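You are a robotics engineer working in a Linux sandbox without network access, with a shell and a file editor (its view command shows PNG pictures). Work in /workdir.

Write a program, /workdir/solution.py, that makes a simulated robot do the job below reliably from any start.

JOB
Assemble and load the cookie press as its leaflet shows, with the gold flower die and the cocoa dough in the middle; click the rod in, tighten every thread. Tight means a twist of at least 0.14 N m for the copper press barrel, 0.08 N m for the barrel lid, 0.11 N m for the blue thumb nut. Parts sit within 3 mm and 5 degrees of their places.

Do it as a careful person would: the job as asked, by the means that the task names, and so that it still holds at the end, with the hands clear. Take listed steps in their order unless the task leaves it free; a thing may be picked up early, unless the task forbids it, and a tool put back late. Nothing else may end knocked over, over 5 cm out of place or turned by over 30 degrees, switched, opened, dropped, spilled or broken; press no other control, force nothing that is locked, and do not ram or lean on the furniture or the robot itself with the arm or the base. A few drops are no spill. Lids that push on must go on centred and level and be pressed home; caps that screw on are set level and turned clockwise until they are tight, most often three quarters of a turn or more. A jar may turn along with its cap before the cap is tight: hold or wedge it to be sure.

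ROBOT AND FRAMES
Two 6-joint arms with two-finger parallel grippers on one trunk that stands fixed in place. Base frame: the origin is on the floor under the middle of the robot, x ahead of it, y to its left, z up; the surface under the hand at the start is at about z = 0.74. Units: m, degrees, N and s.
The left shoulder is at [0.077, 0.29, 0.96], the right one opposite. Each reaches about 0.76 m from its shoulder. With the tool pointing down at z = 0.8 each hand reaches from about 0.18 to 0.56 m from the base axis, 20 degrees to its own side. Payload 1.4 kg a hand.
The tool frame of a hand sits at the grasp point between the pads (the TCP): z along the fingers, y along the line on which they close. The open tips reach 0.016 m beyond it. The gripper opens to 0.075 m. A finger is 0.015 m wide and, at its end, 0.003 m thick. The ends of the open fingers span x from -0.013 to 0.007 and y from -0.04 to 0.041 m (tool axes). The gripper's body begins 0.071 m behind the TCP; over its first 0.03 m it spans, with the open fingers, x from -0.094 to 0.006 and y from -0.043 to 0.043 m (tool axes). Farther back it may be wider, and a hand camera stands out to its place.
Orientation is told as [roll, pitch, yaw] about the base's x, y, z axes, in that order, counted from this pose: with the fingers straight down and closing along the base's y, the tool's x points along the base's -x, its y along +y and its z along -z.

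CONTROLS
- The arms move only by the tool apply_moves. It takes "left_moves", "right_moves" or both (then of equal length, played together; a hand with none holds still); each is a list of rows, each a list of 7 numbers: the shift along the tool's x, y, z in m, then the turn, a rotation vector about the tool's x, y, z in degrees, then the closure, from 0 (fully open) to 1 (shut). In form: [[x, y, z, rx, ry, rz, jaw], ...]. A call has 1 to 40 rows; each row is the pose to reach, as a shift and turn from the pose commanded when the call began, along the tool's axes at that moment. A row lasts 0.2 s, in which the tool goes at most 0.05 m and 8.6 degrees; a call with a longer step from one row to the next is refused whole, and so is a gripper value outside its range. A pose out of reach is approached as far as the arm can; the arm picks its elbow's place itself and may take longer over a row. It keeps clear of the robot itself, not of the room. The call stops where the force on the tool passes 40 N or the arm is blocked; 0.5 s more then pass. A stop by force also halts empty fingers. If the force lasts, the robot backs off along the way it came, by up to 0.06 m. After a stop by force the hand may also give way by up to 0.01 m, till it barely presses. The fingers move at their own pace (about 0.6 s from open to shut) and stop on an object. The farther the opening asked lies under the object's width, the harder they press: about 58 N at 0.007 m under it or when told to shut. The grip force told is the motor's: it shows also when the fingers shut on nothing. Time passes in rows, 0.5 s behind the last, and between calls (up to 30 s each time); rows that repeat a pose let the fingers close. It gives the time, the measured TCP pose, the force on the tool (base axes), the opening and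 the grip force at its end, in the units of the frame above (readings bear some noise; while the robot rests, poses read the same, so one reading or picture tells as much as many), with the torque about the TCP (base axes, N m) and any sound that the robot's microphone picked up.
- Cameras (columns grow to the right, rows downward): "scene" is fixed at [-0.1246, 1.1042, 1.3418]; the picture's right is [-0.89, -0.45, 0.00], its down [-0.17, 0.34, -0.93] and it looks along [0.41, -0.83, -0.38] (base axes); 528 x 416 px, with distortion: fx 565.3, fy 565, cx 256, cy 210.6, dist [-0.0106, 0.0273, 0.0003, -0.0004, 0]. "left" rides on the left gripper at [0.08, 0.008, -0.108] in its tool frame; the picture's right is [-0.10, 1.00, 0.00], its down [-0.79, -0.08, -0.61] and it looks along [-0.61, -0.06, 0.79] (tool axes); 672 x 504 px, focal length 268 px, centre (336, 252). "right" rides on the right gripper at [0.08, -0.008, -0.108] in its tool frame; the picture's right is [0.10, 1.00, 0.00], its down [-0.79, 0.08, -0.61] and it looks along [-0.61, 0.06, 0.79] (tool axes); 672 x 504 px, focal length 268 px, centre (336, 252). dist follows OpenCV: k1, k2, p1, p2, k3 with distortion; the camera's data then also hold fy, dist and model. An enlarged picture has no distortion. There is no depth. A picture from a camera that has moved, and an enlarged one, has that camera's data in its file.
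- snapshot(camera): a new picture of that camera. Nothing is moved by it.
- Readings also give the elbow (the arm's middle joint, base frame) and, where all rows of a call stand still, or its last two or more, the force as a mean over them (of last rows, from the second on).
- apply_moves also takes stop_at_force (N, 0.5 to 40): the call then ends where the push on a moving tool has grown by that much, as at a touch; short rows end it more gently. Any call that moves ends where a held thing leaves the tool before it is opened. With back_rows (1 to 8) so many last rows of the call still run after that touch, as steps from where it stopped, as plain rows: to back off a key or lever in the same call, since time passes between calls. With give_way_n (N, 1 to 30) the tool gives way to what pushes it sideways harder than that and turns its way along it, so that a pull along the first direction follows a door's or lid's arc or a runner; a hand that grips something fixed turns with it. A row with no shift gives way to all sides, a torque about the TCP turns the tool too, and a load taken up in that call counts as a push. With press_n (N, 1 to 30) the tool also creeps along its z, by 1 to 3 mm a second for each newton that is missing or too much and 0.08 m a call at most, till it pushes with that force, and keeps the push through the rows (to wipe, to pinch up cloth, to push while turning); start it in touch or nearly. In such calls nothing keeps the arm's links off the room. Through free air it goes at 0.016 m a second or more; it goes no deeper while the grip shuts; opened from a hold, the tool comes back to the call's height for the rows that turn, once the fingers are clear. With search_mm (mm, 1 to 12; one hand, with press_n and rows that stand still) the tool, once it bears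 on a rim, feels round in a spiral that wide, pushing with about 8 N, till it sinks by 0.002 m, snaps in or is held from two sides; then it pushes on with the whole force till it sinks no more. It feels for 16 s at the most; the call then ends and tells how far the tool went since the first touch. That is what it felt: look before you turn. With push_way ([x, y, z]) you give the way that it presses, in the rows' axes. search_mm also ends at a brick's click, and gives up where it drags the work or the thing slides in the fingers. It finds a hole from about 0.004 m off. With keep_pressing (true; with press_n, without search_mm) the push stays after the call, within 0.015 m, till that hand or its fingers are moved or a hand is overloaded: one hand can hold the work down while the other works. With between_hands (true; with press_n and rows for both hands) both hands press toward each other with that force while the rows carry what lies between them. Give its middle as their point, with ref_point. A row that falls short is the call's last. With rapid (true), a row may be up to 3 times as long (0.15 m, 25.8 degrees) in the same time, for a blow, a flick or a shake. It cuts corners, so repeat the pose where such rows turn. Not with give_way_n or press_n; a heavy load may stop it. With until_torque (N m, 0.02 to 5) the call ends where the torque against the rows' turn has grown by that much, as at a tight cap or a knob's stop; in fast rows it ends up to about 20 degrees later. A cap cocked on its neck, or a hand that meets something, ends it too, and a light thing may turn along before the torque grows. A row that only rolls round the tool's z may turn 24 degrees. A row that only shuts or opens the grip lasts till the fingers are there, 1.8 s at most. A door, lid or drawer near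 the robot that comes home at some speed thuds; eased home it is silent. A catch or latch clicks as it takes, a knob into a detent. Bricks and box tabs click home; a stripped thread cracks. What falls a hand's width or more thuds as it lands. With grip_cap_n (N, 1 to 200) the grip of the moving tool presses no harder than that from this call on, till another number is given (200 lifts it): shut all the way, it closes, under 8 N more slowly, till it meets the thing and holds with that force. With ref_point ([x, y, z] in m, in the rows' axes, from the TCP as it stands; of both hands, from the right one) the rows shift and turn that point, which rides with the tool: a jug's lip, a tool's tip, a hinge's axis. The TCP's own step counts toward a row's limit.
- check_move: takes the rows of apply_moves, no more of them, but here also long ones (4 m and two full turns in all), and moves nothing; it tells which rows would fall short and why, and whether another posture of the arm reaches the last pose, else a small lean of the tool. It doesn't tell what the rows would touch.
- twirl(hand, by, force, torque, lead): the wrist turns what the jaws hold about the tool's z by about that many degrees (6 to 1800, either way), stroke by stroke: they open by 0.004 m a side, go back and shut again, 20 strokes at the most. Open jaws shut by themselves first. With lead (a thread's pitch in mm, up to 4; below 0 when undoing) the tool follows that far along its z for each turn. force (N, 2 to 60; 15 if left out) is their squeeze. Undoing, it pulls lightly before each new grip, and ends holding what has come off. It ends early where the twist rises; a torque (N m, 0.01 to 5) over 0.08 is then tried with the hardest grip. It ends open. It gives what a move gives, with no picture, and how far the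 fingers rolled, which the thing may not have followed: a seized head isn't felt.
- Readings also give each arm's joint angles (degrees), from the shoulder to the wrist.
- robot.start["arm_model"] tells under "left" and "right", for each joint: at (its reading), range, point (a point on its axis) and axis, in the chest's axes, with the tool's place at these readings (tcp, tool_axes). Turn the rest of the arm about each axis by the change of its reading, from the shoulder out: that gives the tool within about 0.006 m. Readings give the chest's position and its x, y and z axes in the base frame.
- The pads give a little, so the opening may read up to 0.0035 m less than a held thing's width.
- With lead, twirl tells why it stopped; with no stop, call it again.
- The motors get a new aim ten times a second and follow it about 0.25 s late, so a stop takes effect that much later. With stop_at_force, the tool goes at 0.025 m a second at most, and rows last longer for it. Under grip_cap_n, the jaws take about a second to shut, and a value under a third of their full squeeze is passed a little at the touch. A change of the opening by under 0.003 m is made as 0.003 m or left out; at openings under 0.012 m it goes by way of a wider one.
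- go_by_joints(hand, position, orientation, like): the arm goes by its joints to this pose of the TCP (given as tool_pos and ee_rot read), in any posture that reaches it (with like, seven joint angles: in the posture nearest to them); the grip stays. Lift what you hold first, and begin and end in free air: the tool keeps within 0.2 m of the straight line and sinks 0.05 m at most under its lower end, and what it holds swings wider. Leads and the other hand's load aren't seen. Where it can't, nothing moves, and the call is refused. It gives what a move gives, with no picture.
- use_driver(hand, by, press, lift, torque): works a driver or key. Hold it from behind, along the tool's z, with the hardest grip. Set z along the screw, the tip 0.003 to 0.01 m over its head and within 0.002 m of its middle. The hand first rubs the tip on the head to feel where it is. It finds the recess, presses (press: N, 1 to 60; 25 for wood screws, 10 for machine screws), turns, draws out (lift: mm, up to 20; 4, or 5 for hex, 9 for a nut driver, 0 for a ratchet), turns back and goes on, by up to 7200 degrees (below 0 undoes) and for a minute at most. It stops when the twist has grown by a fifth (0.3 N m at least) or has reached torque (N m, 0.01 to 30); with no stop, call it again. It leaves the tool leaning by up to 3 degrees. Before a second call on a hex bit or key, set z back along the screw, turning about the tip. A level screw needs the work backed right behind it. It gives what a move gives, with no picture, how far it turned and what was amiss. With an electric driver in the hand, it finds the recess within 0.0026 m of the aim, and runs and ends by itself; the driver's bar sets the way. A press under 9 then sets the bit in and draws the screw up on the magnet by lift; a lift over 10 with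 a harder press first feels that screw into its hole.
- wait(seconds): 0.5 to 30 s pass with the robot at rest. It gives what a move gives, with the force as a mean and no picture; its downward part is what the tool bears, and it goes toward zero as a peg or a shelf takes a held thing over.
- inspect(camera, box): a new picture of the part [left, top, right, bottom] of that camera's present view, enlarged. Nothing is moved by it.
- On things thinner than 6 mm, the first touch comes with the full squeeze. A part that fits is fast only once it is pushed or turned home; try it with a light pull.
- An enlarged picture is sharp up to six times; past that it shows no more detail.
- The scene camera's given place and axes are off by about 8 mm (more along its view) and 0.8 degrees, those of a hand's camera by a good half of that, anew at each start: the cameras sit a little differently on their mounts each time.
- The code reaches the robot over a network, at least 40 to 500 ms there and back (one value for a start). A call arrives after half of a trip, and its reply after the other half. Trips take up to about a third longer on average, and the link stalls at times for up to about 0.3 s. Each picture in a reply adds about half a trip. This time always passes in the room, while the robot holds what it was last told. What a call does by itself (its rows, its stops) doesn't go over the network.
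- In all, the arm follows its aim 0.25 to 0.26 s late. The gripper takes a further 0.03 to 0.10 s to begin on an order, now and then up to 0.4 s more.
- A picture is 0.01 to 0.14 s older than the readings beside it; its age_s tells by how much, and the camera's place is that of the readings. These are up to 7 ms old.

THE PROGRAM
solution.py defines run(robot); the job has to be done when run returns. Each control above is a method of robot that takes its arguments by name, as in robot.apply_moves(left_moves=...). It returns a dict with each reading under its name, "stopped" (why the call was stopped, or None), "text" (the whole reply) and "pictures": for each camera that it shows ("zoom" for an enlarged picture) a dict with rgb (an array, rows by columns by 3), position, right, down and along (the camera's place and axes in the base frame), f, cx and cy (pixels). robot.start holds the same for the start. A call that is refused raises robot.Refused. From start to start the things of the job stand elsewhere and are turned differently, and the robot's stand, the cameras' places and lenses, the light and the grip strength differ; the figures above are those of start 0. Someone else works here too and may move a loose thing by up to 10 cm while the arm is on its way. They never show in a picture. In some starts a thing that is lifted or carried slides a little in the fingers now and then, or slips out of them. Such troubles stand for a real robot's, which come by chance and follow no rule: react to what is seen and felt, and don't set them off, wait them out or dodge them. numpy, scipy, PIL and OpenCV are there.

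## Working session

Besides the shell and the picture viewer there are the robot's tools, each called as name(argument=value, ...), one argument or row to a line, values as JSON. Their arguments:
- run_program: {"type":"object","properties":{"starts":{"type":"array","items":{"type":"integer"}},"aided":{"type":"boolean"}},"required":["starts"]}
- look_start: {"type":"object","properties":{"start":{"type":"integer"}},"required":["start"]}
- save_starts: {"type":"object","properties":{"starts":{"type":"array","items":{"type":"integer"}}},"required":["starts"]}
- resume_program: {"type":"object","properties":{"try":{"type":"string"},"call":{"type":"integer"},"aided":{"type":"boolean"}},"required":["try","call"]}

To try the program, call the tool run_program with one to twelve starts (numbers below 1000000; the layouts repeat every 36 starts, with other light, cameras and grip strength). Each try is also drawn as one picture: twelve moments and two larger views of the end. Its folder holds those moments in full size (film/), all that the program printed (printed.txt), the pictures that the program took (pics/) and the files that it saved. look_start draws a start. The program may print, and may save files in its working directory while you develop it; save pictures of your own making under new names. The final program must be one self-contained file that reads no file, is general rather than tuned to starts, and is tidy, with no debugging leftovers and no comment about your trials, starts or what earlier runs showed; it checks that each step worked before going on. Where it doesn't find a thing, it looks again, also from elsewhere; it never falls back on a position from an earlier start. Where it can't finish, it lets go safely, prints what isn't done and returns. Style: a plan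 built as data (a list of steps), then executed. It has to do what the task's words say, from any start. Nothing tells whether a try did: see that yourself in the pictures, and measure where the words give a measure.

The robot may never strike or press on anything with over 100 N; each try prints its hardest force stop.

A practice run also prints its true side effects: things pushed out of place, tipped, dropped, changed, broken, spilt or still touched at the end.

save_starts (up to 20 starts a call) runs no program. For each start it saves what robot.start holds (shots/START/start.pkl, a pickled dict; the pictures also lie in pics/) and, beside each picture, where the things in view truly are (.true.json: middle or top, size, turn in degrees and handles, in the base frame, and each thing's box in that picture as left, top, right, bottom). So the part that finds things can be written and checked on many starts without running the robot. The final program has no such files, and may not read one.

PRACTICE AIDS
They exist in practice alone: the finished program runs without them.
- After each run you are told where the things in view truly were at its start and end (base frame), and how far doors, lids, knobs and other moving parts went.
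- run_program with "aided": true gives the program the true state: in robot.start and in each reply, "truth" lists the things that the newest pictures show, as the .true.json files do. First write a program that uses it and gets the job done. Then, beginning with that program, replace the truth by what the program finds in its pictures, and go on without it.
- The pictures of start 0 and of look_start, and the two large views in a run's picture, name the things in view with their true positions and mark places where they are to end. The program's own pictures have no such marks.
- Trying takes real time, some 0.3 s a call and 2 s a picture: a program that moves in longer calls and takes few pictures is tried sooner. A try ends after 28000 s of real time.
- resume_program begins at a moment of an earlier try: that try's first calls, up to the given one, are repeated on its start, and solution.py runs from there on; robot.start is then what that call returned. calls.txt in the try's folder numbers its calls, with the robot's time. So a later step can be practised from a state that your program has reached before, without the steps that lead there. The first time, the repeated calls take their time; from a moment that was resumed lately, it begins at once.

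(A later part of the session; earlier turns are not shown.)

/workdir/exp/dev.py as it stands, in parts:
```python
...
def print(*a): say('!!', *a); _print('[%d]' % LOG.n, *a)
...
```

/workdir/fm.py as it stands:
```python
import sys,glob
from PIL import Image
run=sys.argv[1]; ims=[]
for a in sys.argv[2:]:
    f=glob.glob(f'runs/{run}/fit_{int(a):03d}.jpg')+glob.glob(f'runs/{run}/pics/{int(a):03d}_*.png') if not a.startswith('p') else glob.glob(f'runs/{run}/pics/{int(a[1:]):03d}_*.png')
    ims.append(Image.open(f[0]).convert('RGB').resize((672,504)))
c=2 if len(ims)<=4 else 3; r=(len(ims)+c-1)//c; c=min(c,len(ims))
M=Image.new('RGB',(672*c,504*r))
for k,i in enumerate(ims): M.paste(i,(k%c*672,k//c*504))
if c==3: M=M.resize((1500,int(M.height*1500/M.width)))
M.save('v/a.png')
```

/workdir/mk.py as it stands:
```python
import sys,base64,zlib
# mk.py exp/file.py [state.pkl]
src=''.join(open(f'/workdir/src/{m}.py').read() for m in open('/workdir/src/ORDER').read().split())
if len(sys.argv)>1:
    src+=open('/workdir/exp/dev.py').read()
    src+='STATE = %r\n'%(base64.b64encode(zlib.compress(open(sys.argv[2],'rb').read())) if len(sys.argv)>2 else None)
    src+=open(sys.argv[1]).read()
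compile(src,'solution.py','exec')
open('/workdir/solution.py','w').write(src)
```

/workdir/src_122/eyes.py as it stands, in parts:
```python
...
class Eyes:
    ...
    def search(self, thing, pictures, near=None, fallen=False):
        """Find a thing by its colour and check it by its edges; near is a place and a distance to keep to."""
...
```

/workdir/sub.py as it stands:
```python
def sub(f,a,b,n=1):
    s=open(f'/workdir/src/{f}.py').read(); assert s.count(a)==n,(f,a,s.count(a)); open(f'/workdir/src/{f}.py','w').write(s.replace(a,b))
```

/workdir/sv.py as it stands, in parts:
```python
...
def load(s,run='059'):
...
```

```bash
cd /workdir && cat src/eyes.py src/world.py
```

```text
# --- Surveying and searching ------------------------------------------------------------------------------------------

# Joint angles from which the cameras between them see the whole table.
SURVEY = {
    "left": [(2, 14, 76, 71, 101, -87), (60, -7, 109, 74, 119, -69), (13, 2, 91, 80, 92, -13),
             (12, 23, 65, 81, 83, -13), (38, -6, 85, 81, 98, 21), (-3, 8, 88, 77, 81, 34),
             (22, -10, 101, 81, 87, 39), (40, 11, 85, 80, 94, 73), (3, 20, 61, 80, 74, 83),
             (10, 46, 58, 76, 90, 55), (45, 45, 58, 76, 100, -40), (-11, 45, 60, 80, 75, -80)],
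    "right": [(45, 1, 101, 51, 112, -82), (62, 8, 82, 64, 114, -80), (20, 11, 72, 78, 87, -47),
              (37, 20, 69, 76, 88, -16), (41, 37, 41, 81, 76, 37), (34, 28, 60, 81, 66, 50),
              (39, 18, 76, 79, 80, 50), (13, 9, 88, 70, 60, 53), (58, 20, 66, 74, 90, 54),
              (35, 46, 58, 76, 90, 55), (57, 45, 58, 76, 100, -40), (22, 45, 60, 80, 75, -80)],
}
STOCK = ["die holder", "plate", "cocoa", "honey", "honey", "foot", "lid", "nut", "barrel", "rod holder", "handle",
         "piston"]
FROM_AFAR = np.array([0.003, 0.003, 0.0015, 0.01, 0.01, 0.12])
DIE_SEATS = [pose([x, 0, 0.02]) for x in (-0.08, 0, 0.08)]


def sighting(picture, thing, fit):
    return picture, thing, apply(inv(picture.T), thing.middle(fit.T))


class Eyes:
    """Finding the things on the table."""

    def __init__(self, world):
        self.world = world

    def look_round(self, arm, postures):
        """Pictures from those of the postures that are clear of everything."""
        pictures = []
        self.world.park(self.world.other(arm))
        for q in np.radians(postures):
            if not arm.held:
                arm.open_on_the_way(0.075)
            if self.world.clearance(arm, q[None])[0] > 0.03:
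                self.world.travel(arm, arm.chain.forward(q))
                pictures.append(arm.picture())
        return pictures

    def landmark(self, thing, pictures):
        """Sightings of a thing in pictures whose poses are still some degrees off: those that mostly agree."""
        found = []
        for picture in pictures:
            for T, score in patches([picture], LOOKS[thing.name], 2):
                way = T[:3, 3] - picture.T[:3, 3]
                side = unit(np.cross(way, UP))
                thing.T = T
                fit = self.world.find(picture, thing, [0.004, 0.004, 0.06 * np.linalg.norm(way), 0.04, 0.04, 0.04],
                                      np.array([side, np.cross(unit(way), side), unit(way)]).T, count=2)
                if fit and fit.support > 0.55:
                    found.append((picture, fit, score * (fit.support - 0.5)))
        thing.T = None
        if not found:
            return []
        places = np.array([fit.T[:2, 3] for _, fit, _ in found])
        near = spatial.distance.cdist(places, places) < 0.045
        agreed = near[np.argmax(near @ [weight for _, _, weight in found])]
        thing.T = pose([*np.median(places[agreed], 0), TABLE])
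        return [sighting(picture, thing, fit) for (picture, fit, _), ok in zip(found, agreed) if ok]

    def fits(self, thing, T, pictures, count):
        """Fits of a thing, put at T, in the pictures that show that place best."""
        i, j = np.rint((T[:2, 3] - GRID[0, 0]) / CELL).astype(int).clip(8, np.array(GRID.shape[:2]) - 9)
        weights = [from_above(picture, 0.012)[1][i - 8:i + 9, j - 8:j + 9].min() for picture in pictures]
        thing.T = T
        found = [(pictures[k], self.world.find(pictures[k], thing, FROM_AFAR, count=1))
                 for k in np.argsort(weights)[::-1][:count] if weights[k] > 0]
        return [(picture, fit) for picture, fit in found if fit]

    def weigh(self, thing, guess, pictures):
        """How well the edges bear out a thing near a guessed pose, and the pose that they agree on."""
        found = [fit for _, fit in self.fits(thing, guess, pictures, 5)]
        if not found:
            return 0.0, guess
        turn = np.median([rotvec(fit.T[:3, :3] @ guess[:3, :3].T)[2] for fit in found])
        shift = np.median([thing.middle(fit.T) for fit in found], 0) - thing.middle(guess)
        agreed = shifted(turned(guess, turn * UP, thing.middle(guess)), shift * [1, 1, 0])
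        return np.mean([fit.merit for fit in found]), agreed

    def search(self, thing, pictures, near=None, fallen=False):
        """Find a thing by its colour and check it by its edges; near is a place and a distance to keep to."""
        look, before = LOOKS[thing.name], thing.T
        taken = [other for other in self.world.standing([thing]) if other.name not in BEDS.get(thing.name, ())
                 and not (thing.name == "foot" and other in self.world.pressed)]
        best = look.least, None
        for T, score in patches(pictures, look, 10, near):
            if any(other.distance(T[:3, 3] + look.height * UP) < 0.004 for other in taken):
                continue
            T = shifted(T, self.world.ground(thing, T[:3, 3]) * UP)
            tries = [self.weigh(thing, T @ lie, pictures) for lie in look.lies]
            if fallen and max(tries, key=first)[0] < 0.8:
                tries += [self.weigh(thing, T @ lie, pictures) for lie in look.fallen]
            tries.append(self.weigh(thing, max(tries, key=first)[1], pictures))
            best = max(best, *[(merit + 0.2 * score, T) for merit, T in tries], key=first)
            if best[0] > 0.88:
                break
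        thing.T = before
        if best[1] is not None:
            self.world.move(thing, best[1])
        return best[1] is not None

    def look_for(self, thing):
        """Find a thing again, from those postures first that look at where it was.

        If it does not show, it may have pushed a loose part aside and lie in that one's place."""
        last, pictures = thing.middle(), []

        def askance(arm, posture):
            seen = apply(inv(arm.chain.forward(np.radians(posture)) @ arm.mount), last)
            return np.linalg.norm(seen[:2]) / max(seen[2], 0.01) + 4 * np.linalg.norm(seen)

        views = {arm: sorted(SURVEY[arm.side], key=lambda posture: askance(arm, posture)) for arm in self.world.arms}
        nearer, farther = sorted(views, key=lambda arm: (bool(arm.held), askance(arm, views[arm][0])))
        for arm, postures, near in ((nearer, views[nearer][:4], (last, 0.14)),
                                    (nearer, views[nearer][4:], (last, 0.25)),
                                    (farther, views[farther], None)):
            pictures += self.look_round(arm, postures)
            if not pictures:
                continue
            if self.search(thing, pictures, near, True):
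                return True
            for other in self.world.loose_round(thing, 0.14):
                self.search(other, pictures, (other.middle(), 0.1))
            if self.search(thing, pictures, near, True):
                return True
        return False

    def take_stock(self, pictures):
        """Calibrate the arms and find everything in the pictures. Gives the names of what is missing."""
        world = self.world
        world.things = [Thing(name) for name in ("foot", "lid", "nut")]
        sightings = [seen for thing in world.things for seen in self.landmark(thing, pictures)]
        if len(sightings) < 8:
            return ["foot"]
        world.calibrate(sightings, pictures)
        world.things, missing = [], []
        for name in STOCK:
            thing = Thing(name)
            if name == "die holder":
                thing.body += [(DIE, seat) for seat in DIE_SEATS]
            bed = [other for other in world.things if other.name in BEDS.get(name, ())]
            if not self.search(thing, pictures, (bed[0].T[:3, 3], 0.075) if bed else None):
                missing.append(name)
                continue
            world.things.append(thing)
            if name == "die holder":
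                self.sort_dies(thing, pictures)
            if name == "rod holder":
                world.things.append(Thing("rod", shifted(thing.T, 0.008 * UP)))
        marks = [thing for thing in world.things if thing.name not in ("rod", "barrel", "plate", "die holder")]
        world.calibrate([sighting(picture, thing, fit) for thing in marks
                         for picture, fit in self.fits(thing, thing.T, pictures, 24) if fit.support > 0.55], pictures)
        for thing in world.things:
            if thing.name in ("barrel", "plate", "die holder"):
                self.search(thing, pictures, (thing.middle(), 0.03))
        if not missing:
            world.named("rod").T[:2, 3] = world.named("rod holder").T[:2, 3]
        self.map_table(pictures)
        return missing

    def sort_dies(self, holder, pictures):
        """Tell the gold die from the other two on their holder."""
        gold = colour_map(pictures, LOOKS["die"].height, LOOKS["die"].colour)[0]
        seats = [holder.T @ seat for seat in DIE_SEATS]
        seats.sort(key=lambda T: -gold[np.linalg.norm(GRID - T[:2, 3], axis=-1) < 0.02].mean())
        holder.body = holder.body[:1]
        self.world.things += [Thing(name, T) for name, T in zip(("die", "other die", "other die"), seats)]

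    def map_table(self, pictures):
        """The table's outline, and blocks for whatever else stands on it: a large one is the leaflet, leaning back."""
        share, weight = colour_map(pictures, 0.0, bare)
        free = cv2.morphologyEx(np.uint8(share > 0.5), cv2.MORPH_OPEN, np.ones((5, 5)))
        labels, _ = ndimage.label(free)
        top = labels == np.argmax(np.bincount(labels[labels > 0]))
        self.world.table = spatial.ConvexHull(GRID[top]).equations
        known = np.zeros(top.shape, np.uint8)
        for thing in self.world.things:
            cells = np.int32((thing.corners()[:, :2] - GRID[0, 0]) / CELL)
            cv2.fillConvexPoly(known, cv2.convexHull(cells[:, ::-1].copy()), 1)
        unknown = cv2.dilate(known, np.ones((7, 7))) == 0
        rest = unknown & (share < 0.3) & (weight > 0.05) & (self.world.inside(GRID) > 0.006)
        labels, count = ndimage.label(cv2.morphologyEx(np.uint8(rest), cv2.MORPH_OPEN, np.ones((9, 9))))
        for cells in (GRID[labels == k + 1] for k in range(count)):
            plan = cells[spatial.ConvexHull(cells).vertices] * 1000
            height = 265 if np.ptp(cells[:, 1]) > 0.25 and len(cells) * CELL ** 2 > 0.025 else 45
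            base = np.c_[plan, np.zeros(len(plan))]
            corners = np.vstack([base, base + [0.55 * height, 0, height]])
            self.world.things.append(Thing("clutter", pose(TABLE * UP), [Block(corners)]))


# --- The table and what stands on it ----------------------------------------------------------------------------------

# Changes of the joint angles that raise the hand.
LIFTS = np.radians([(0, -8, 0, 4, 0, 0), (0, -8, -8, 12, 0, 0), (0, -18, 0, 6, 0, 0), (0, -18, -14, 20, 0, 0),
                    (0, -30, 0, 5, 0, 0), (0, -30, -20, 20, 0, 0), (0, -45, -10, 10, 0, 0)])


class Thing:
    """Something on the table: a list of (shape, pose) pairs and the pose T of the whole."""

    def __init__(self, name, T=None, shapes=None):
        self.name, self.T = name, T
        self.body = [(shape, np.eye(4)) for shape in shapes or SHAPES[name]]
        self.grip, self.screwed = None, 0.0

    def solids(self, T=None):
        T = self.T if T is None else T
        return [(shape, T @ at) for shape, at in self.body]

    def corners(self, T=None):
        return np.vstack([apply(at, shape.corners) for shape, at in self.solids(T)])

    def middle(self, T=None):
        corners = self.corners(T)
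        return (corners.min(0) + corners.max(0)) / 2

    def distance(self, points):
        return np.min([shape.distance(apply(inv(at), points)) for shape, at in self.solids()], 0)


class World:
    """What the robot knows of the table, and moves that keep clear of it."""

    def __init__(self, robot):
        self.robot = robot
        self.left, self.right = self.arms = [Arm(robot, "left"), Arm(robot, "right")]
        self.things, self.pressed, self.shunned = [], [], []
        self.shelf = Thing("shelf", np.eye(4))
        self.table = None

    def named(self, name):
        return next(thing for thing in self.things if thing.name == name)

    def heard(self, sound):
        return any(sound in arm.heard for arm in self.arms)

    def on_press(self, point, within=0.03):
        return bool(self.pressed) and np.linalg.norm((point - self.pressed[0].T[:3, 3])[:2]) < within

    def top(self):
        """How high the press reaches."""
        return max(thing.corners()[:, 2].max() for thing in self.pressed)

    def move(self, thing, T):
        """Note a thing's new pose; the foot takes along what is built on it."""
        for rider in self.pressed[1:] if thing.name == "foot" else []:
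            rider.T = T @ inv(thing.T) @ rider.T
        thing.T = T

    def press(self):
        """The foot and all that is built on it, as one thing."""
        whole = Thing("press", self.pressed[0].T, [FOOT])
        whole.body = [(shape, inv(whole.T) @ T) for thing in self.pressed for shape, T in thing.solids()]
        return whole

    def inside(self, points):
        """How far the points lie within the table's outline."""
        return -(points[..., :2] @ self.table[:, :2].T + self.table[:, 2]).max(-1)

    def ground(self, thing, point):
        """The height above the table at which a thing would stand at a point."""
        for bed in self.standing():
            if bed.name in BEDS.get(thing.name, ()) and bed.distance(np.r_[point[:2], TABLE + 0.002]) < 0:
                return BEDS[thing.name][bed.name]
        return 0.0

    def other(self, arm):
        return self.right if arm is self.left else self.left

    def standing(self, ignore=()):
        return [thing for thing in self.things if thing.T is not None and thing.grip is None and thing not in ignore]

    def loose_round(self, thing, within):
        """The parts that lie loose on the table within a distance of a thing, the nearest first."""
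        others = [other for other in self.standing([thing] + self.pressed) if other.name in LOOSE]
        gaps = [(other.distance(thing.corners()).min(), other) for other in others]
        return [other for distance, other in sorted(gaps, key=first) if distance < within]

    def clearance(self, arm, q, width=None, ignore=(), alone=False):
        """Least distance of the arm from all else for each posture in q; alone omits its load and the other arm."""
        centres, radii = arm.balls(q, width)
        guard = np.r_[radii[:-9] + 0.02, radii[-9] + 0.002]
        over_table = (centres[..., 2] - radii - TABLE + 0.006).min(-1)
        room = np.minimum(over_table, (self.shelf.distance(centres[..., :-8, :]) - guard).min(-1))
        if not alone:
            room = np.minimum(room, self.apart(arm, q, width, self.other(arm).q) - 0.005)
        if arm.held and not alone:
            tool = arm.chain.forward(q)
            corners = carried(tool, arm.held.corners(arm.held.grip))
            room = np.minimum(room, corners[..., 2].min(-1) - TABLE + 0.01)
            centres, radii = np.concatenate([centres, corners], -2), np.r_[radii, np.zeros(corners.shape[-2])]
        for thing in self.standing(ignore):
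            corners = thing.corners()
            near = np.all((centres > corners.min(0) - 0.08) & (centres < corners.max(0) + 0.08), -1)
            if near.any():
                distance = np.full(near.shape, 0.08)
                distance[near] = thing.distance(centres[near])
                room = np.minimum(room, (distance - radii).min(-1))
        return room

    def apart(self, arm, q, width, others):
        """Least distance of the arm from the other one, whose joint angles are given."""
        (mine, radii), (theirs, sizes) = arm.balls(q, width), self.other(arm).balls(others)
        distance = np.linalg.norm(mine[..., radii > 0.003, None, :] - theirs[sizes > 0.003], axis=-1)
        return (distance - radii[radii > 0.003, None] - sizes[sizes > 0.003]).min((-1, -2))

    def ways_up(self, arm, q):
        """Joint paths that lift the hand from a posture, the lowest first: straight up, or by raising the arm."""
        ways = [np.array([q, np.clip(q + lift, arm.chain.low + 0.03, arm.chain.high - 0.03)]) for lift in LIFTS]
        straight = np.array([shifted(arm.chain.forward(q), height * UP) for height in np.arange(1, 9) * 0.03])
        path, room = arm.chain.solve(straight)
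        ways += [np.vstack([q, path[:count]]) for count in (2, 4, 6, 8) if room[:count].min() > 0.03]
        return [q[None]] + sorted(ways, key=lambda way: arm.chain.forward(way[-1])[2, 3])

    def ways_round(self, arm, q):
        """Joint paths that lift the hand from a posture after the sidestep that leaves it the most room to rise."""
        steps = [length * heading(angle) + rise * UP
                 for length in (0.03, 0.06, 0.1) for rise in (0, 0.03) for angle in range(0, 360, 30)]
        up = np.outer(np.arange(1, 9) * 0.025, UP)
        shifts = np.array([np.vstack([np.outer(np.arange(1, 7) / 6, step), step + up]) for step in steps])
        tool = arm.chain.forward(q)
        paths, room = arm.chain.solve(np.array([[shifted(tool, shift) for shift in way] for way in shifts]))
        clear = np.where(room > 0.03, self.clearance(arm, paths), [-1] * 6 + [0.015] * 8).clip(max=0.03)
        step = np.vstack([q, paths[np.argmax(clear.min(1) + clear.mean(1)), :6]])
        return [np.vstack([step[:-1], way]) for way in self.ways_up(arm, step[-1])]

    def route(self, arm, ups, downs):
        """The first clear joint path from a way up to a way down, else the least tight one, and the room it lacks."""
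        ends, best = self.clearance(arm, np.array([ups[0][0], downs[0][0]])), (np.inf, None)
        for a, b in sorted(np.ndindex(len(ups), len(downs)), key=lambda ab: (max(ab), sum(ab))):
            via = np.vstack([ups[a], downs[b][::-1]])
            path = np.vstack([np.linspace(p, n, int(np.abs(n - p).max() / 0.035) + 2)[1:]
                              for p, n in zip(via, via[1:])])
            at = arm.chain.forward(path)[:, :3, 3]
            gone = np.cumsum(np.linalg.norm(np.diff(at, axis=0, prepend=[arm.tool[:3, 3]]), axis=1))
            wanted = np.minimum(np.minimum(ends[0] + 0.15 * gone, ends[1] + 0.15 * (gone[-1] - gone)) - 0.002, 0.022)
            clear = self.clearance(arm, path)
            if clear.min() > min(*ends, 0.006) - 0.003:
                best = min(best, ((wanted - clear).max(), path), key=first)
            if best[0] <= 0:
                break
        return best

    def travel(self, arm, goal, speed=0.035):
        """Go to a pose by the joints, over or round what is in the way. A pose with no way to it is shunned later."""
        end, room = arm.chain.solve(goal)
        if room < -0.02:
            raise Trouble(f"the {arm.side} arm cannot reach there")
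        ups, downs = self.ways_up(arm, arm.q), self.ways_up(arm, end)
        lack, path = self.route(arm, ups, downs)
        if lack > 0.008:
            lack, path = self.route(arm, ups + self.ways_round(arm, arm.q), downs + self.ways_round(arm, end))
        if path is None:
            self.shunned.append(goal)
            raise Trouble(f"the {arm.side} arm has no free way")
        if arm.adrift and self.clearance(arm, arm.q[None])[0] > 0.012:
            arm.regain_aim()
        arm.follow(path, speed if lack < 0.008 else speed / 2)
        arm.expect_free()
        if arm.adrift and self.clearance(arm, end[None])[0] > 0.012:
            arm.regain_aim()
            arm.follow([end], speed)

    def park(self, arm):
        goal = pose(arm.base + 0.25 * heading(25 * arm.sign) + 0.98 * UP, hand_axes(25 * arm.sign))
        if gap(arm.tool, goal)[0] > 0.03:
            self.travel(arm, goal)

    def covers(self, picture, thing):
        """Solids that may hide a part of the thing, in the camera's frame."""
        back = inv(picture.T)
        pixels = picture.project(apply(back, thing.corners(self.pose_of(thing))))
        found = list(picture.hand)
        for other in self.things:
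            if other is not thing and other.T is not None and not (thing.name == "press" and other in self.pressed):
                for shape, T in other.solids(back @ self.pose_of(other)):
                    theirs = picture.project(apply(T, shape.corners))
                    if np.all(theirs.max(0) > pixels.min(0) - 8) and np.all(theirs.min(0) < pixels.max(0) + 8):
                        found.append((shape, T))
        other = self.other(picture.arm)
        return found + [(shape, back @ T) for shape, T in other.hand_solids() + self.shelf.solids()]

    def pose_of(self, thing):
        for arm in self.arms:
            if arm.held is thing:
                thing.T = arm.tool @ thing.grip
        return thing.T

    def find(self, picture, thing, spread, axes=np.eye(3), guess=None, count=3, only=()):
        """Fit a thing, or only some of its shapes, near where it should be. The fit's T is in the base frame.

        spread tells how far it may be off along and about the axes."""
        guess = self.pose_of(thing) if guess is None else guess
        back = inv(picture.T)
        body = [solid for solid in thing.body if not only or solid[0] in only]
        left_out = [solid for solid in thing.solids(back @ guess) if only and solid[0] not in only]
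        covers = self.covers(picture, thing) + left_out
        fit = locate(picture, body, back @ guess, back @ pose(thing.middle(guess), axes), spread, covers, count)
        if fit:
            fit.T = picture.T @ fit.T
        return fit

    def calibrate(self, sightings, pictures):
        """Joint offsets, the arms' stands and the things' places from sightings.

        A sighting is a picture, a thing, and the thing's middle in the camera's frame."""
        things = list({id(thing): thing for _, thing, _ in sightings}.values())
        which = np.array([things.index(thing) for _, thing, _ in sightings])
        side = np.array([self.arms.index(picture.arm) for picture, _, _ in sightings])
        readings = np.array([picture.reading for picture, _, _ in sightings])
        seen = np.array([point for _, _, point in sightings])
        middles = np.array([thing.middle() for thing in things])
        sizes = np.array([np.ptp(thing.corners(), axis=0).max() for thing in things])[which]
        far = np.linalg.norm(seen, axis=1)
        doubt = np.tile([0.035] * 6 + [0.003] * 3 + [0.006] * 2 + [0.004] * 3, 2)

        def errors(x):
            places = middles + np.c_[x[28:].reshape(-1, 2), np.zeros(len(things))]
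            miss = np.zeros(seen.shape)
            for k, arm in enumerate(self.arms):
                offsets, chain, mount = arm.corrected(x[14 * k:14 * k + 14])
                T = chain.forward(readings[side == k] + offsets) @ mount
                ways = places[which[side == k]] - T[:, :3, 3]
                miss[side == k] = np.einsum("nji,nj->ni", T[:, :3, :3], ways) - seen[side == k]
            deep = np.sum(miss * seen, 1) / far
            across = (miss - deep[:, None] * seen / far[:, None]) / (0.0005 + 0.002 * far[:, None])
            return np.r_[across.ravel(), deep / (0.001 + 0.0015 * far ** 2 / sizes)], x[:28] / doubt

        x = np.r_[self.left.errors, self.right.errors, np.zeros(2 * len(things))]
        for scale in (20, 5, 2, 1.5):
            weights = 1 / np.sqrt(1 + (errors(x)[0] / scale) ** 2)
            x = optimize.least_squares(lambda x: np.concatenate([e * w for e, w in zip(errors(x), (weights, 1))]), x,
                                       x_scale=0.01, max_nfev=8).x
        for arm, found in zip(self.arms, x[:28].reshape(2, 14)):
            arm.errors = found
            arm.offsets, arm.chain, arm.mount = arm.corrected(found)
        for thing, shift in zip(things, x[28:].reshape(-1, 2)):
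            thing.T = shifted(thing.T, [*shift, 0])
        for picture in pictures:
            picture.arm.place(picture)
```

```bash
cd /workdir && python3 fm.py 127_start161 276 285 288 289 292 297
```

```text
(no output)
```

View /workdir/v/a.png

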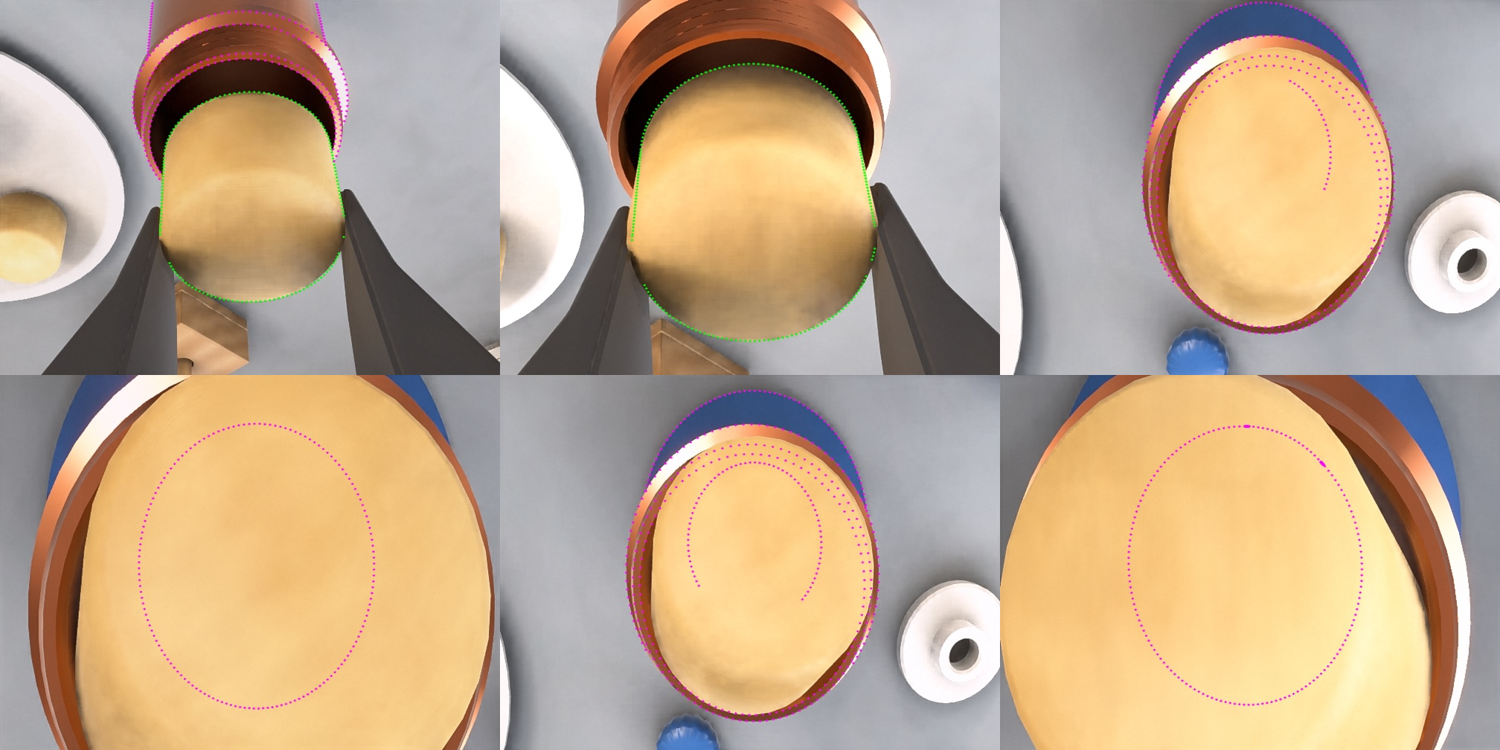

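```bash
cd /workdir && cat exp/dev.py | head -150; cat src/shapes.py | head -50
```

```text
import pickle, time, base64, zlib, os
np.set_printoptions(precision=2, suppress=True, linewidth=200)
class Logged:
    def __init__(self, robot):
        self._r = robot; self.Refused = robot.Refused; self.start = robot.start
        self._f = open('log.pkl', 'wb'); self.n = 0; self.t = 0; self.truth = robot.start.get('truth')
        self._put('start', {}, robot.start)
    def _put(self, name, kw, r):
        r = dict(r); r['pictures'] = {k: {a: b for a, b in v.items() if a != 'rgb'} for k, v in (r.get('pictures') or {}).items()}
        pickle.dump((self.n, name, kw, r), self._f); self._f.flush()
    def note(self, tag, data):
        pickle.dump((self.n, 'note', tag, data), self._f); self._f.flush()
    def __getattr__(self, name):
        f = getattr(self._r, name)
        def call(**kw):
            t0 = time.time(); r = f(**kw); r['real'] = time.time() - t0; self.n += 1; self.t = r.get('t', self.t); self._put(name, kw, r); [say('  HEARD', l) for l in r['text'].splitlines() if 'heard' in l]; r['stopped'] and say('  STOPPED', r['stopped']); self.truth = r.get('truth', self.truth); return r
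        return call
def say(*a):
    with open('trace.txt', 'a') as f: _print('[%d]' % LOG.n, *a, file=f)
_print = print
def print(*a): say('!!', *a); _print('[%d]' % LOG.n, *a)
NAMES = {'cookie press foot': 'foot', 'flower die': 'die', 'star die': 'other die', 'ribbon die': 'other die', 'honey dough round': 'honey',
         'cocoa dough round': 'cocoa', 'press piston': 'piston', 'press handle': 'handle', 'copper press barrel': 'barrel', 'piston rod': 'rod',
         'barrel lid': 'lid', 'blue thumb nut': 'nut', 'dough plate': 'plate', 'rod holder': 'rod holder', 'die holder': 'die holder'}
def true_things(truth):
    out = []; had = set()
    for t in truth:
        n = NAMES.get(t['name']); key = (t['name'], tuple(t['centre']))
        if not n or key in had: continue
        had.add(key)
        th = Thing(n); c = np.array(t['centre']); R = rot(UP * math.radians(t['yaw']))
        if n == 'barrel':
            R = R @ rot(UP * math.pi) @ rot([0, math.radians(88.5), 0]); th.T = pose([c[0], c[1], 0.7652] - 0.056 * R[:, 2], R)
        else:
            z = {'die': .76, 'other die': .76, 'honey': .7437, 'cocoa': .7437, 'rod': .748}.get(n, .74)
            th.T = pose([c[0], c[1], z], R @ rot(UP * math.pi / 2) if n == 'die holder' else R)
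        out.append(th)
    return out
def tell_truth(*names):
    LOG.snapshot(camera='scene')
    for t in LOG.truth or []:
        if NAMES.get(t['name']) in names: say('   true', NAMES[t['name']], t['centre'], 'yaw', t['yaw'], 'tilt', t.get('tilt'), t.get('foot_top_z'))
def draw(pic, solids, covers=(), img=None, col=(255, 0, 255)):
    img = pic.rgb.copy() if img is None else img
    o, P, t = visible_edges(pic, solids, covers, spacing=6)
    if len(o):
        for x, y in edge_pixels(pic, [T for _, T in solids], o, P, t)[0]: cv2.circle(img, (int(x * 16), int(y * 16)), 14, col, -1, cv2.LINE_AA, 4)
    return img
_find = World.find
def find(self, picture, thing, spread, *a, **kw):
    guess = kw.get('guess'); guess = self.pose_of(thing) if guess is None else guess
    fit = _find(self, picture, thing, spread, *a, **kw)
    if not hasattr(picture, 'n'): picture.n = LOG.n
    LOG.note('find', dict(n=picture.n, name=thing.name, C=picture.T, guess=guess, T=fit and fit.T, support=fit and fit.support, tool=picture.arm.tool, side=picture.arm.side, width=picture.arm.width, spread=spread))
    if fit and picture.zoom > 1.05 and not (kw.get('only') or len(a) > 3):
        picture.drawn = draw(picture, thing.solids(inv(picture.T) @ fit.T), self.covers(picture, thing), getattr(picture, 'drawn', None), (0, 255, 0) if thing.grip is not None else (255, 0, 255))
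        cv2.imwrite('fit_%03d.jpg' % picture.n, picture.drawn[..., ::-1])
        if VERBOSE: say('  find', thing.name, 'sup %.2f seen %.0f' % (fit.support, fit.seen * 1000), 'shift', (thing.middle(fit.T) - thing.middle(guess)) * 1000, 'turn', np.degrees(rotvec(fit.T[:3, :3] @ guess[:3, :3].T)))
    return fit
World.find = find
VERBOSE = True
class Saver(pickle.Pickler):
    def persistent_id(self, o):
        if isinstance(o, Logged): return ('robot',)
        if isinstance(o, (Turned, Block, Part)) :
            for k, v in globals().items():
                if v is o: return ('global', k)
            for k, v in PARTS.items():
                if v is o: return ('part', k)
        if isinstance(o, Picture): return ('none',)
        if isinstance(o, type) and globals().get(o.__name__) is o and o.__module__ == World.__module__: return ('global', o.__name__)
class Loader(pickle.Unpickler):
    def persistent_load(self, p):
        return LOG if p[0] == 'robot' else None if p[0] == 'none' else PARTS[p[1]] if p[0] == 'part' else globals()[p[1]]
def save_state(job, tag):
    with open('state_%s.pkl' % tag, 'wb') as f: Saver(f, 2).dump((LOG.n, job))
    say('== state', tag, 't %.0f real %.0f s' % (LOG.t, time.time() - T0))
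def load_state():
    import io
    n, job = Loader(io.BytesIO(zlib.decompress(base64.b64decode(STATE)))).load(); LOG.n = n
    job.__dict__.setdefault('lost', None); job.__dict__.setdefault('holds', 0); job.__dict__.setdefault('square', None); job.world.__dict__.setdefault('shunned', [])
    return job
def begin(robot):
    global LOG, T0
    LOG = Logged(robot); T0 = time.time()
    return LOG
_send = Arm.send
def send(self, aims, **options):
    before = self.reading, self.aim, self.adrift
    _send(self, aims, **options)
    LOG.note('send', dict(side=self.side, q0=before[0], aim0=before[1], adrift=before[2], aims=aims, q1=self.reading, options=options, force=self.force, torque=self.torque, held=self.held and self.held.name))
Arm.send = send

def traced(cls, name, show):
    f = getattr(cls, name)
    def g(self, *a, **kw):
        r = f(self, *a, **kw)
        say(' ', name, *show(self, r, *a, **kw)); return r
    setattr(cls, name, g)
traced(Hands, 'take', lambda s, r, thing, move: (thing.name, move.arm.side, 'cost %.1f lean %.0f' % (move.cost, tilt(move.start @ move.grasp @ pose(axes=FINGERS_DOWN))), 'w %.1f f %.1f' % (move.arm.width * 1000, move.arm.squeeze),
       'grip err', (inv(thing.grip) @ inv(move.grasp))[:3, 3] * 1000, np.degrees(rotvec((inv(thing.grip) @ inv(move.grasp))[:3, :3]))))
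traced(Hands, 'lower', lambda s, r, arm, start, end, step: ('from %.1f to %.1f reached %.1f' % tuple((z - TABLE) * 1000 for z in (start[2, 3], end[2, 3], s.world.pose_of(arm.held)[2, 3])), 'off', (arm.held.T - end)[:2, 3] * 1000, 'tilt %.1f' % tilt(arm.held.T), 'F', arm.force))
traced(Hands, 'twist', lambda s, r, arm, thing, grip, angles, push, limit, watch=None: (thing.name, 'asked %.0f screwed %.0f' % (angles[-1], thing.screwed), 'result', r, 'tq', arm.torque, 'F', arm.force, 'w %.1f' % (arm.width * 1000)))
traced(Hands, 'sight', lambda s, r, arm: (arm.held.name, 'shift', r * 1000, 'at', (s.world.pose_of(arm.held) - s.world.pressed[0].T)[:3, 3] * 1000))
traced(Hands, 'feel_rod', lambda s, r, arm, picture: ('pad at %.1f' % (apply(inv(arm.held.grip), PAD)[2] * 1000),))
traced(Hands, 'lead', lambda s, r, arm, handle, yaw: ('%.1f' % r, 'yaw %.1f' % azimuth(handle.T[:3, 0]), 'j6 %.1f' % math.degrees(arm.q[5]), 'F', arm.force, 'tq %.2f' % arm.torque[2]))
traced(Job, 'prod', lambda s, r, die: (r,))
traced(Job, 'caught', lambda s, r, arm: (r,))
traced(Job, 'in_place', lambda s, r, thing, arm=None: (thing.name, r, (inv(s.foot.T) @ thing.T)[:3, 3] * 1000, 'tilt %.1f' % tilt(inv(s.foot.T) @ thing.T)))
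traced(Planner, 'choose_site', lambda s, r: (r[0].side, s.site, [t.name for t in r[1]]))
traced(Job, 'read_square', lambda s, r, arm, rod: ('yaw %.1f' % (azimuth(rod.T[:3, 0]) % 90),))
traced(Job, 'level', lambda s, r, arm, thing: (thing.name, '%.1f' % (r * 1000), 'tilt %.1f' % tilt(thing.T)))
traced(Arm, 'flick', lambda s, r, bottom: ('bottom %.1f' % ((apply(bottom, PALM_POINT)[2] - TABLE - 0.215) * 1000),))
def dev_run(robot, first=0, last=len(PLAN)):
    import traceback
    robot = begin(robot)
    job = load_state() if STATE else Job(robot)
    for count, (action, name) in list(enumerate(PLAN))[first:last]:
        try:
            say('== step', count, action, name)
            job.do(action, name)
            save_state(job, '%02d' % (count + 1))
        except (Trouble, robot.Refused):
            say(traceback.format_exc())
            job.give_up()
            print('Not done from', action, name)
            return job
        except Exception:
            print(traceback.format_exc()[-900:])
            return job
    print('done t %.0f real %.0f' % (LOG.t, time.time() - T0))
    return job


# --- The shapes of the things, in mm ----------------------------------------------------------------------------------


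def rounded(length, width, radius):
    a = np.radians([0, 30, 60, 90])
    corner = np.array([length, width]) / 2 - radius + radius * np.stack([np.cos(a), np.sin(a)], 1)
    half = np.vstack([corner, corner[::-1] * [-1, 1]])
    return np.vstack([half, -half])


def rectangle(length, width):
    return np.array([(1, 1), (-1, 1), (-1, -1), (1, -1)]) * [length / 2, width / 2]


def ring(middle, radius):
    loop = [middle + radius * heading(angle) for angle in range(0, 361, 30)]
    return list(zip(loop, loop[1:]))


FOOT = Turned([(39, 0), (40, 0), (40, 3), (28.5, 15.6), (28.5, 32), (27.5, 33), (25.7, 33), (24.5, 31.5), (24.5, 17),
               (20, 17), (20, 13), (25, 13)], [1, 2, 5, 6, 9, 10], [2, 3])
DIE = Turned([(0, 0), (22.5, 0), (23.5, 1), (23.5, 6.8), (20.3, 6.8), (20.3, 1.9), (0, 1.9)], [2, 3, 4, 5], [2])
HOLES = Lines(1000 * DIE.corners,
              sum((ring(1.9 * UP + 10.4 * heading(a), 3.5) for a in range(0, 360, 60)), ring(1.9 * UP, 2.95)))
BARREL = Turned([(22, 0), (23.2, 0), (23.7, 0.9), (23.7, 9), (24, 9.2), (24, 97.5), (26.5, 100), (24, 101), (24, 111.3),
                 (23.3, 112), (22, 112)], [0, 2, 6, 7, 9, 10], [4, 7])
DOUGH = Turned([(0, 0), (18, 0), (19.5, 1.6), (19.5, 25.2), (18.3, 28.6), (10, 29.7), (0, 30)],
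               [], [2], soft=[1, 2, 3, 4])
PISTON = Turned([(0, 0), (19.5, 0), (20.5, 1.4), (20.5, 10), (19.5, 11), (9, 11), (9, 26), (6.35, 26),
                 (5.3, 25), (5.3, 11), (0, 11)], [2, 3, 4, 6, 7, 8], [2, 5])
SHAFT = Turned([(0, 0), (5, 0), (5, 71.9), (0, 71.9)], [1, 2], [1])
SQUARE = prism(rectangle(7.07, 7.07), 72, 82, uprights=True, floor=False)
STUD = Turned([(0, 82.1), (2.85, 82.1), (2.85, 84.5), (2.85, 92.5), (2, 94), (0, 94)], [4], [2, 3])
LID = Turned([(25, 0), (27, 0), (28.2, 1.5), (28.2, 12.8), (26.7, 15.4), (10.9, 15.4), (9.9, 22.3), (6.5, 22.3),
              (5.6, 21.3), (5.6, 12), (25, 12)], [4, 5, 6, 7, 8], [2], soft=[1, 2, 3])
HANDLE = prism(rounded(88, 20, 8), 0, 12, [rectangle(9, 9)])
NUT = Turned([(0, 0), (11.5, 0), (12.6, 1.5), (12.6, 12.7), (11.5, 14.7), (6, 16.8), (0, 17)],
             [], [2], soft=[1, 2, 3, 4, 5])
PLATE = Turned([(0, 0), (62, 0), (83, 8), (83, 11), (76, 11), (60, 3.7), (0, 3.7)], [3], [])
ROD_HOLDER = prism(rectangle(56, 56), 0, 32, uprights=True)
DIE_HOLDER = prism(rectangle(236, 60), 0, 12, uprights=True)
SHELF = prism(rectangle(320, 920), 800, 850)
```

```bash
cd /workdir && cat > t150.py <<'E'
import glob,pickle,re,numpy as np,sys
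from scipy.spatial.transform import Rotation as R
rows=[]
for f in sorted(glob.glob('runs/*/log.pkl')):
    run=f.split('/')[1]
    if int(run[:3])<92: continue
    tr=open(f.replace('log.pkl','trace.txt')).read()
    lows={int(m[0]):m for m in re.findall(r'\[(\d+)\]   lower from (1[34]\d\.\d) to (1\d\d\.\d) reached (\S+)',tr)}
    notes=[]
    with open(f,'rb') as g:
        while True:
            try: n,name,tag,d=pickle.load(g)
            except Exception: break
            if name=='note' and tag=='find' and d['T'] is not None: notes.append((n,d))
    for n,m in lows.items():
        nxt=[d for k,d in notes if k==n+1 and d['name'] in('honey','cocoa')]
        if not nxt: continue
        d=max(nxt,key=lambda d:d['support'])
        end=float(m[2]); footz=end-124
        turn=np.degrees(np.linalg.norm(R.from_matrix(d['T'][:3,:3]@d['guess'][:3,:3].T).as_rotvec()[:2]))
        tl=np.degrees(np.arccos(d['T'][2,2]))
        z=(d['T'][2,3]-.74)*1000
        ok=re.search(r'in_place (honey|cocoa) (\w+)',tr[tr.index('[%d]   lower'%n):])
        rows.append((run,n,d['name'],float(m[3])-footz,z-footz,z,footz,turn,tl,d['support'],ok and ok.group(2)))
A=np.array([r[3:10] for r in rows]); print(len(A)); print('reached, felt, abs, footz, turn, tilt, sup'); print(A.mean(0).round(2),A.std(0).round(2))
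for r in sorted(rows,key=lambda r:-r[4])[:16]: print(r[0],r[1],r[2],np.round(r[3:10],1),r[10])
print()
for r in sorted(rows,key=lambda r:-r[7])[:12]: print(r[0],r[1],r[2],np.round(r[3:10],1),r[10])
E
python3 t150.py
```

```text
269
reached, felt, abs, footz, turn, tilt, sup
[124.49 124.45 125.81   1.36   1.69   1.74   0.86] [1.52 1.53 1.65 0.66 0.89 0.82 0.06]
093_start91 324 cocoa [137.  136.8 138.8   2.    0.3   0.2   0.9] True
127_start161 284 honey [133.3 130.9 133.1   2.2   5.1   3.8   0.7] False
106_start102 235 honey [127.7 127.7 127.9   0.2   1.7   1.3   0.9] True
106_start98 297 cocoa [127.1 127.5 128.8   1.3   2.1   1.5   0.9] True
115_start135 324 cocoa [127.4 127.3 128.6   1.3   0.3   0.8   0.8] True
115_start138 283 honey [127.  127.1 128.4   1.3   1.4   1.4   0.9] True
106_start92 230 honey [127.1 127.1 127.5   0.4   1.7   1.7   0.9] True
106_start100 257 honey [127.  127.1 127.8   0.7   2.7   2.9   0.9] True
123_start161 290 honey [128.9 127.  129.5   2.5   3.2   1.9   0.9] True
111_start119 242 honey [127.2 126.9 127.7   0.8   2.6   2.    0.8] True
123_start167 287 cocoa [126.3 126.8 128.4   1.6   1.4   0.2   0.7] True
127_start137 351 honey [126.9 126.8 128.    1.2   1.6   1.5   0.8] True
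115_start140 348 honey [126.7 126.6 128.4   1.8   2.2   1.6   0.8] True
093_start87 318 cocoa [126.1 126.5 127.1   0.6   2.6   2.3   0.9] True
119_start106 305 cocoa [126.5 126.4 127.6   1.2   1.4   1.4   0.9] True
119_start140 316 cocoa [126.1 126.4 128.6   2.2   1.5   0.4   0.8] True

127_start161 284 honey [133.3 130.9 133.1   2.2   5.1   3.8   0.7] False
093_start89 268 honey [123.6 118.3 119.8   1.5   4.8   5.7   0.6] True
114_start131 341 honey [122.9 122.8 124.3   1.5   4.6   4.9   0.9] True
115_start140 262 honey [125.2 125.1 127.    1.9   3.8   3.    0.9] True
119_start158 281 honey [125.5 125.1 125.9   0.8   3.8   3.7   0.6] True
119_start140 279 honey [122.6 122.8 124.8   2.    3.7   3.    0.9] True
110_start108 343 honey [125.2 124.9 125.6   0.7   3.4   2.5   0.8] True
119_start143 367 honey [123.6 123.4 125.9   2.5   3.3   2.5   0.9] True
110_start107 381 honey [124.1 124.2 127.3   3.1   3.3   1.9   0.9] True
115_start144 251 honey [124.7 124.8 125.8   1.    3.3   3.3   0.9] True
123_start161 290 honey [128.9 127.  129.5   2.5   3.2   1.9   0.9] True
119_start148 358 honey [123.8 124.  124.8   0.8   3.2   3.1   0.9] True
```

```bash
cd /workdir && python3 - <<'E'
from sub import sub
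sub('parts','141, (124, 131),','141, (124, 128.8),')
E
python3 mk.py && awk 'length>120' src/*.py; python3 unused.py; cp solution.py final_128.py; rm -rf src_128; cp -r src src_128; diff final_122.py final_128.py; head -30 solution.py; df -h /workdir | tail -1
```

```text
unused: ['run', 'survey', 'insert', 'click', 'screw']
blue {'light'}
wooden {'light'}
outline {'eye'}
hides {'eye'}
no doc: ['outline', 'hides', 'errors']
long: [('locate', 37), ('follow', 31), ('calibrate', 37), ('take_stock', 31), ('choose_site', 36), ('line_up', 34)]
909c909
<         super().__init__([DOUGH], 39, 16, None, 34, (0, 50, 0), 141, (124, 131),
---
>         super().__init__([DOUGH], 39, 16, None, 34, (0, 50, 0), 141, (124, 128.8),
2122c2122
< TAP_DEPTHS = np.arange(0.013, 0.034, 0.0007)
---
> TAP_DEPTHS = 0.0285, 0.031, 0.033
2450c2450
<         """Tap the rod home with the palm, a little deeper each time; a lasting push would crush the dough."""
---
>         """Tap the rod home briskly with the palm: a push, or a tap so weak that it lingers, would crush the dough."""
"""Assemble and load the cookie press.

PLAN, near the end, lists the steps. The hands' cameras survey the table, which also calibrates the arms. Each part is
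then found by fitting its known shape to a close picture, measured again in the fingers, lined up over the press by
sight, and checked where it has come to lie. Poses are 4 x 4 matrices in the base frame, and lengths are in m unless
told otherwise.
"""
import copy
import functools
import math

import cv2
import numpy as np
from scipy import ndimage, optimize, spatial
from scipy.spatial.transform import Rotation

# --- Poses and kinematics ---------------------------------------------------------------------------------------------

UP = np.array([0.0, 0.0, 1.0])
FINGERS_DOWN = np.diag([-1.0, 1.0, -1.0])


def first(entry):
    return entry[0]


def unit(v):
    v = np.asarray(v, float)
    return v / np.linalg.norm(v, axis=-1, keepdims=True)

/dev/vda        252G   19G   63G  24% /
```

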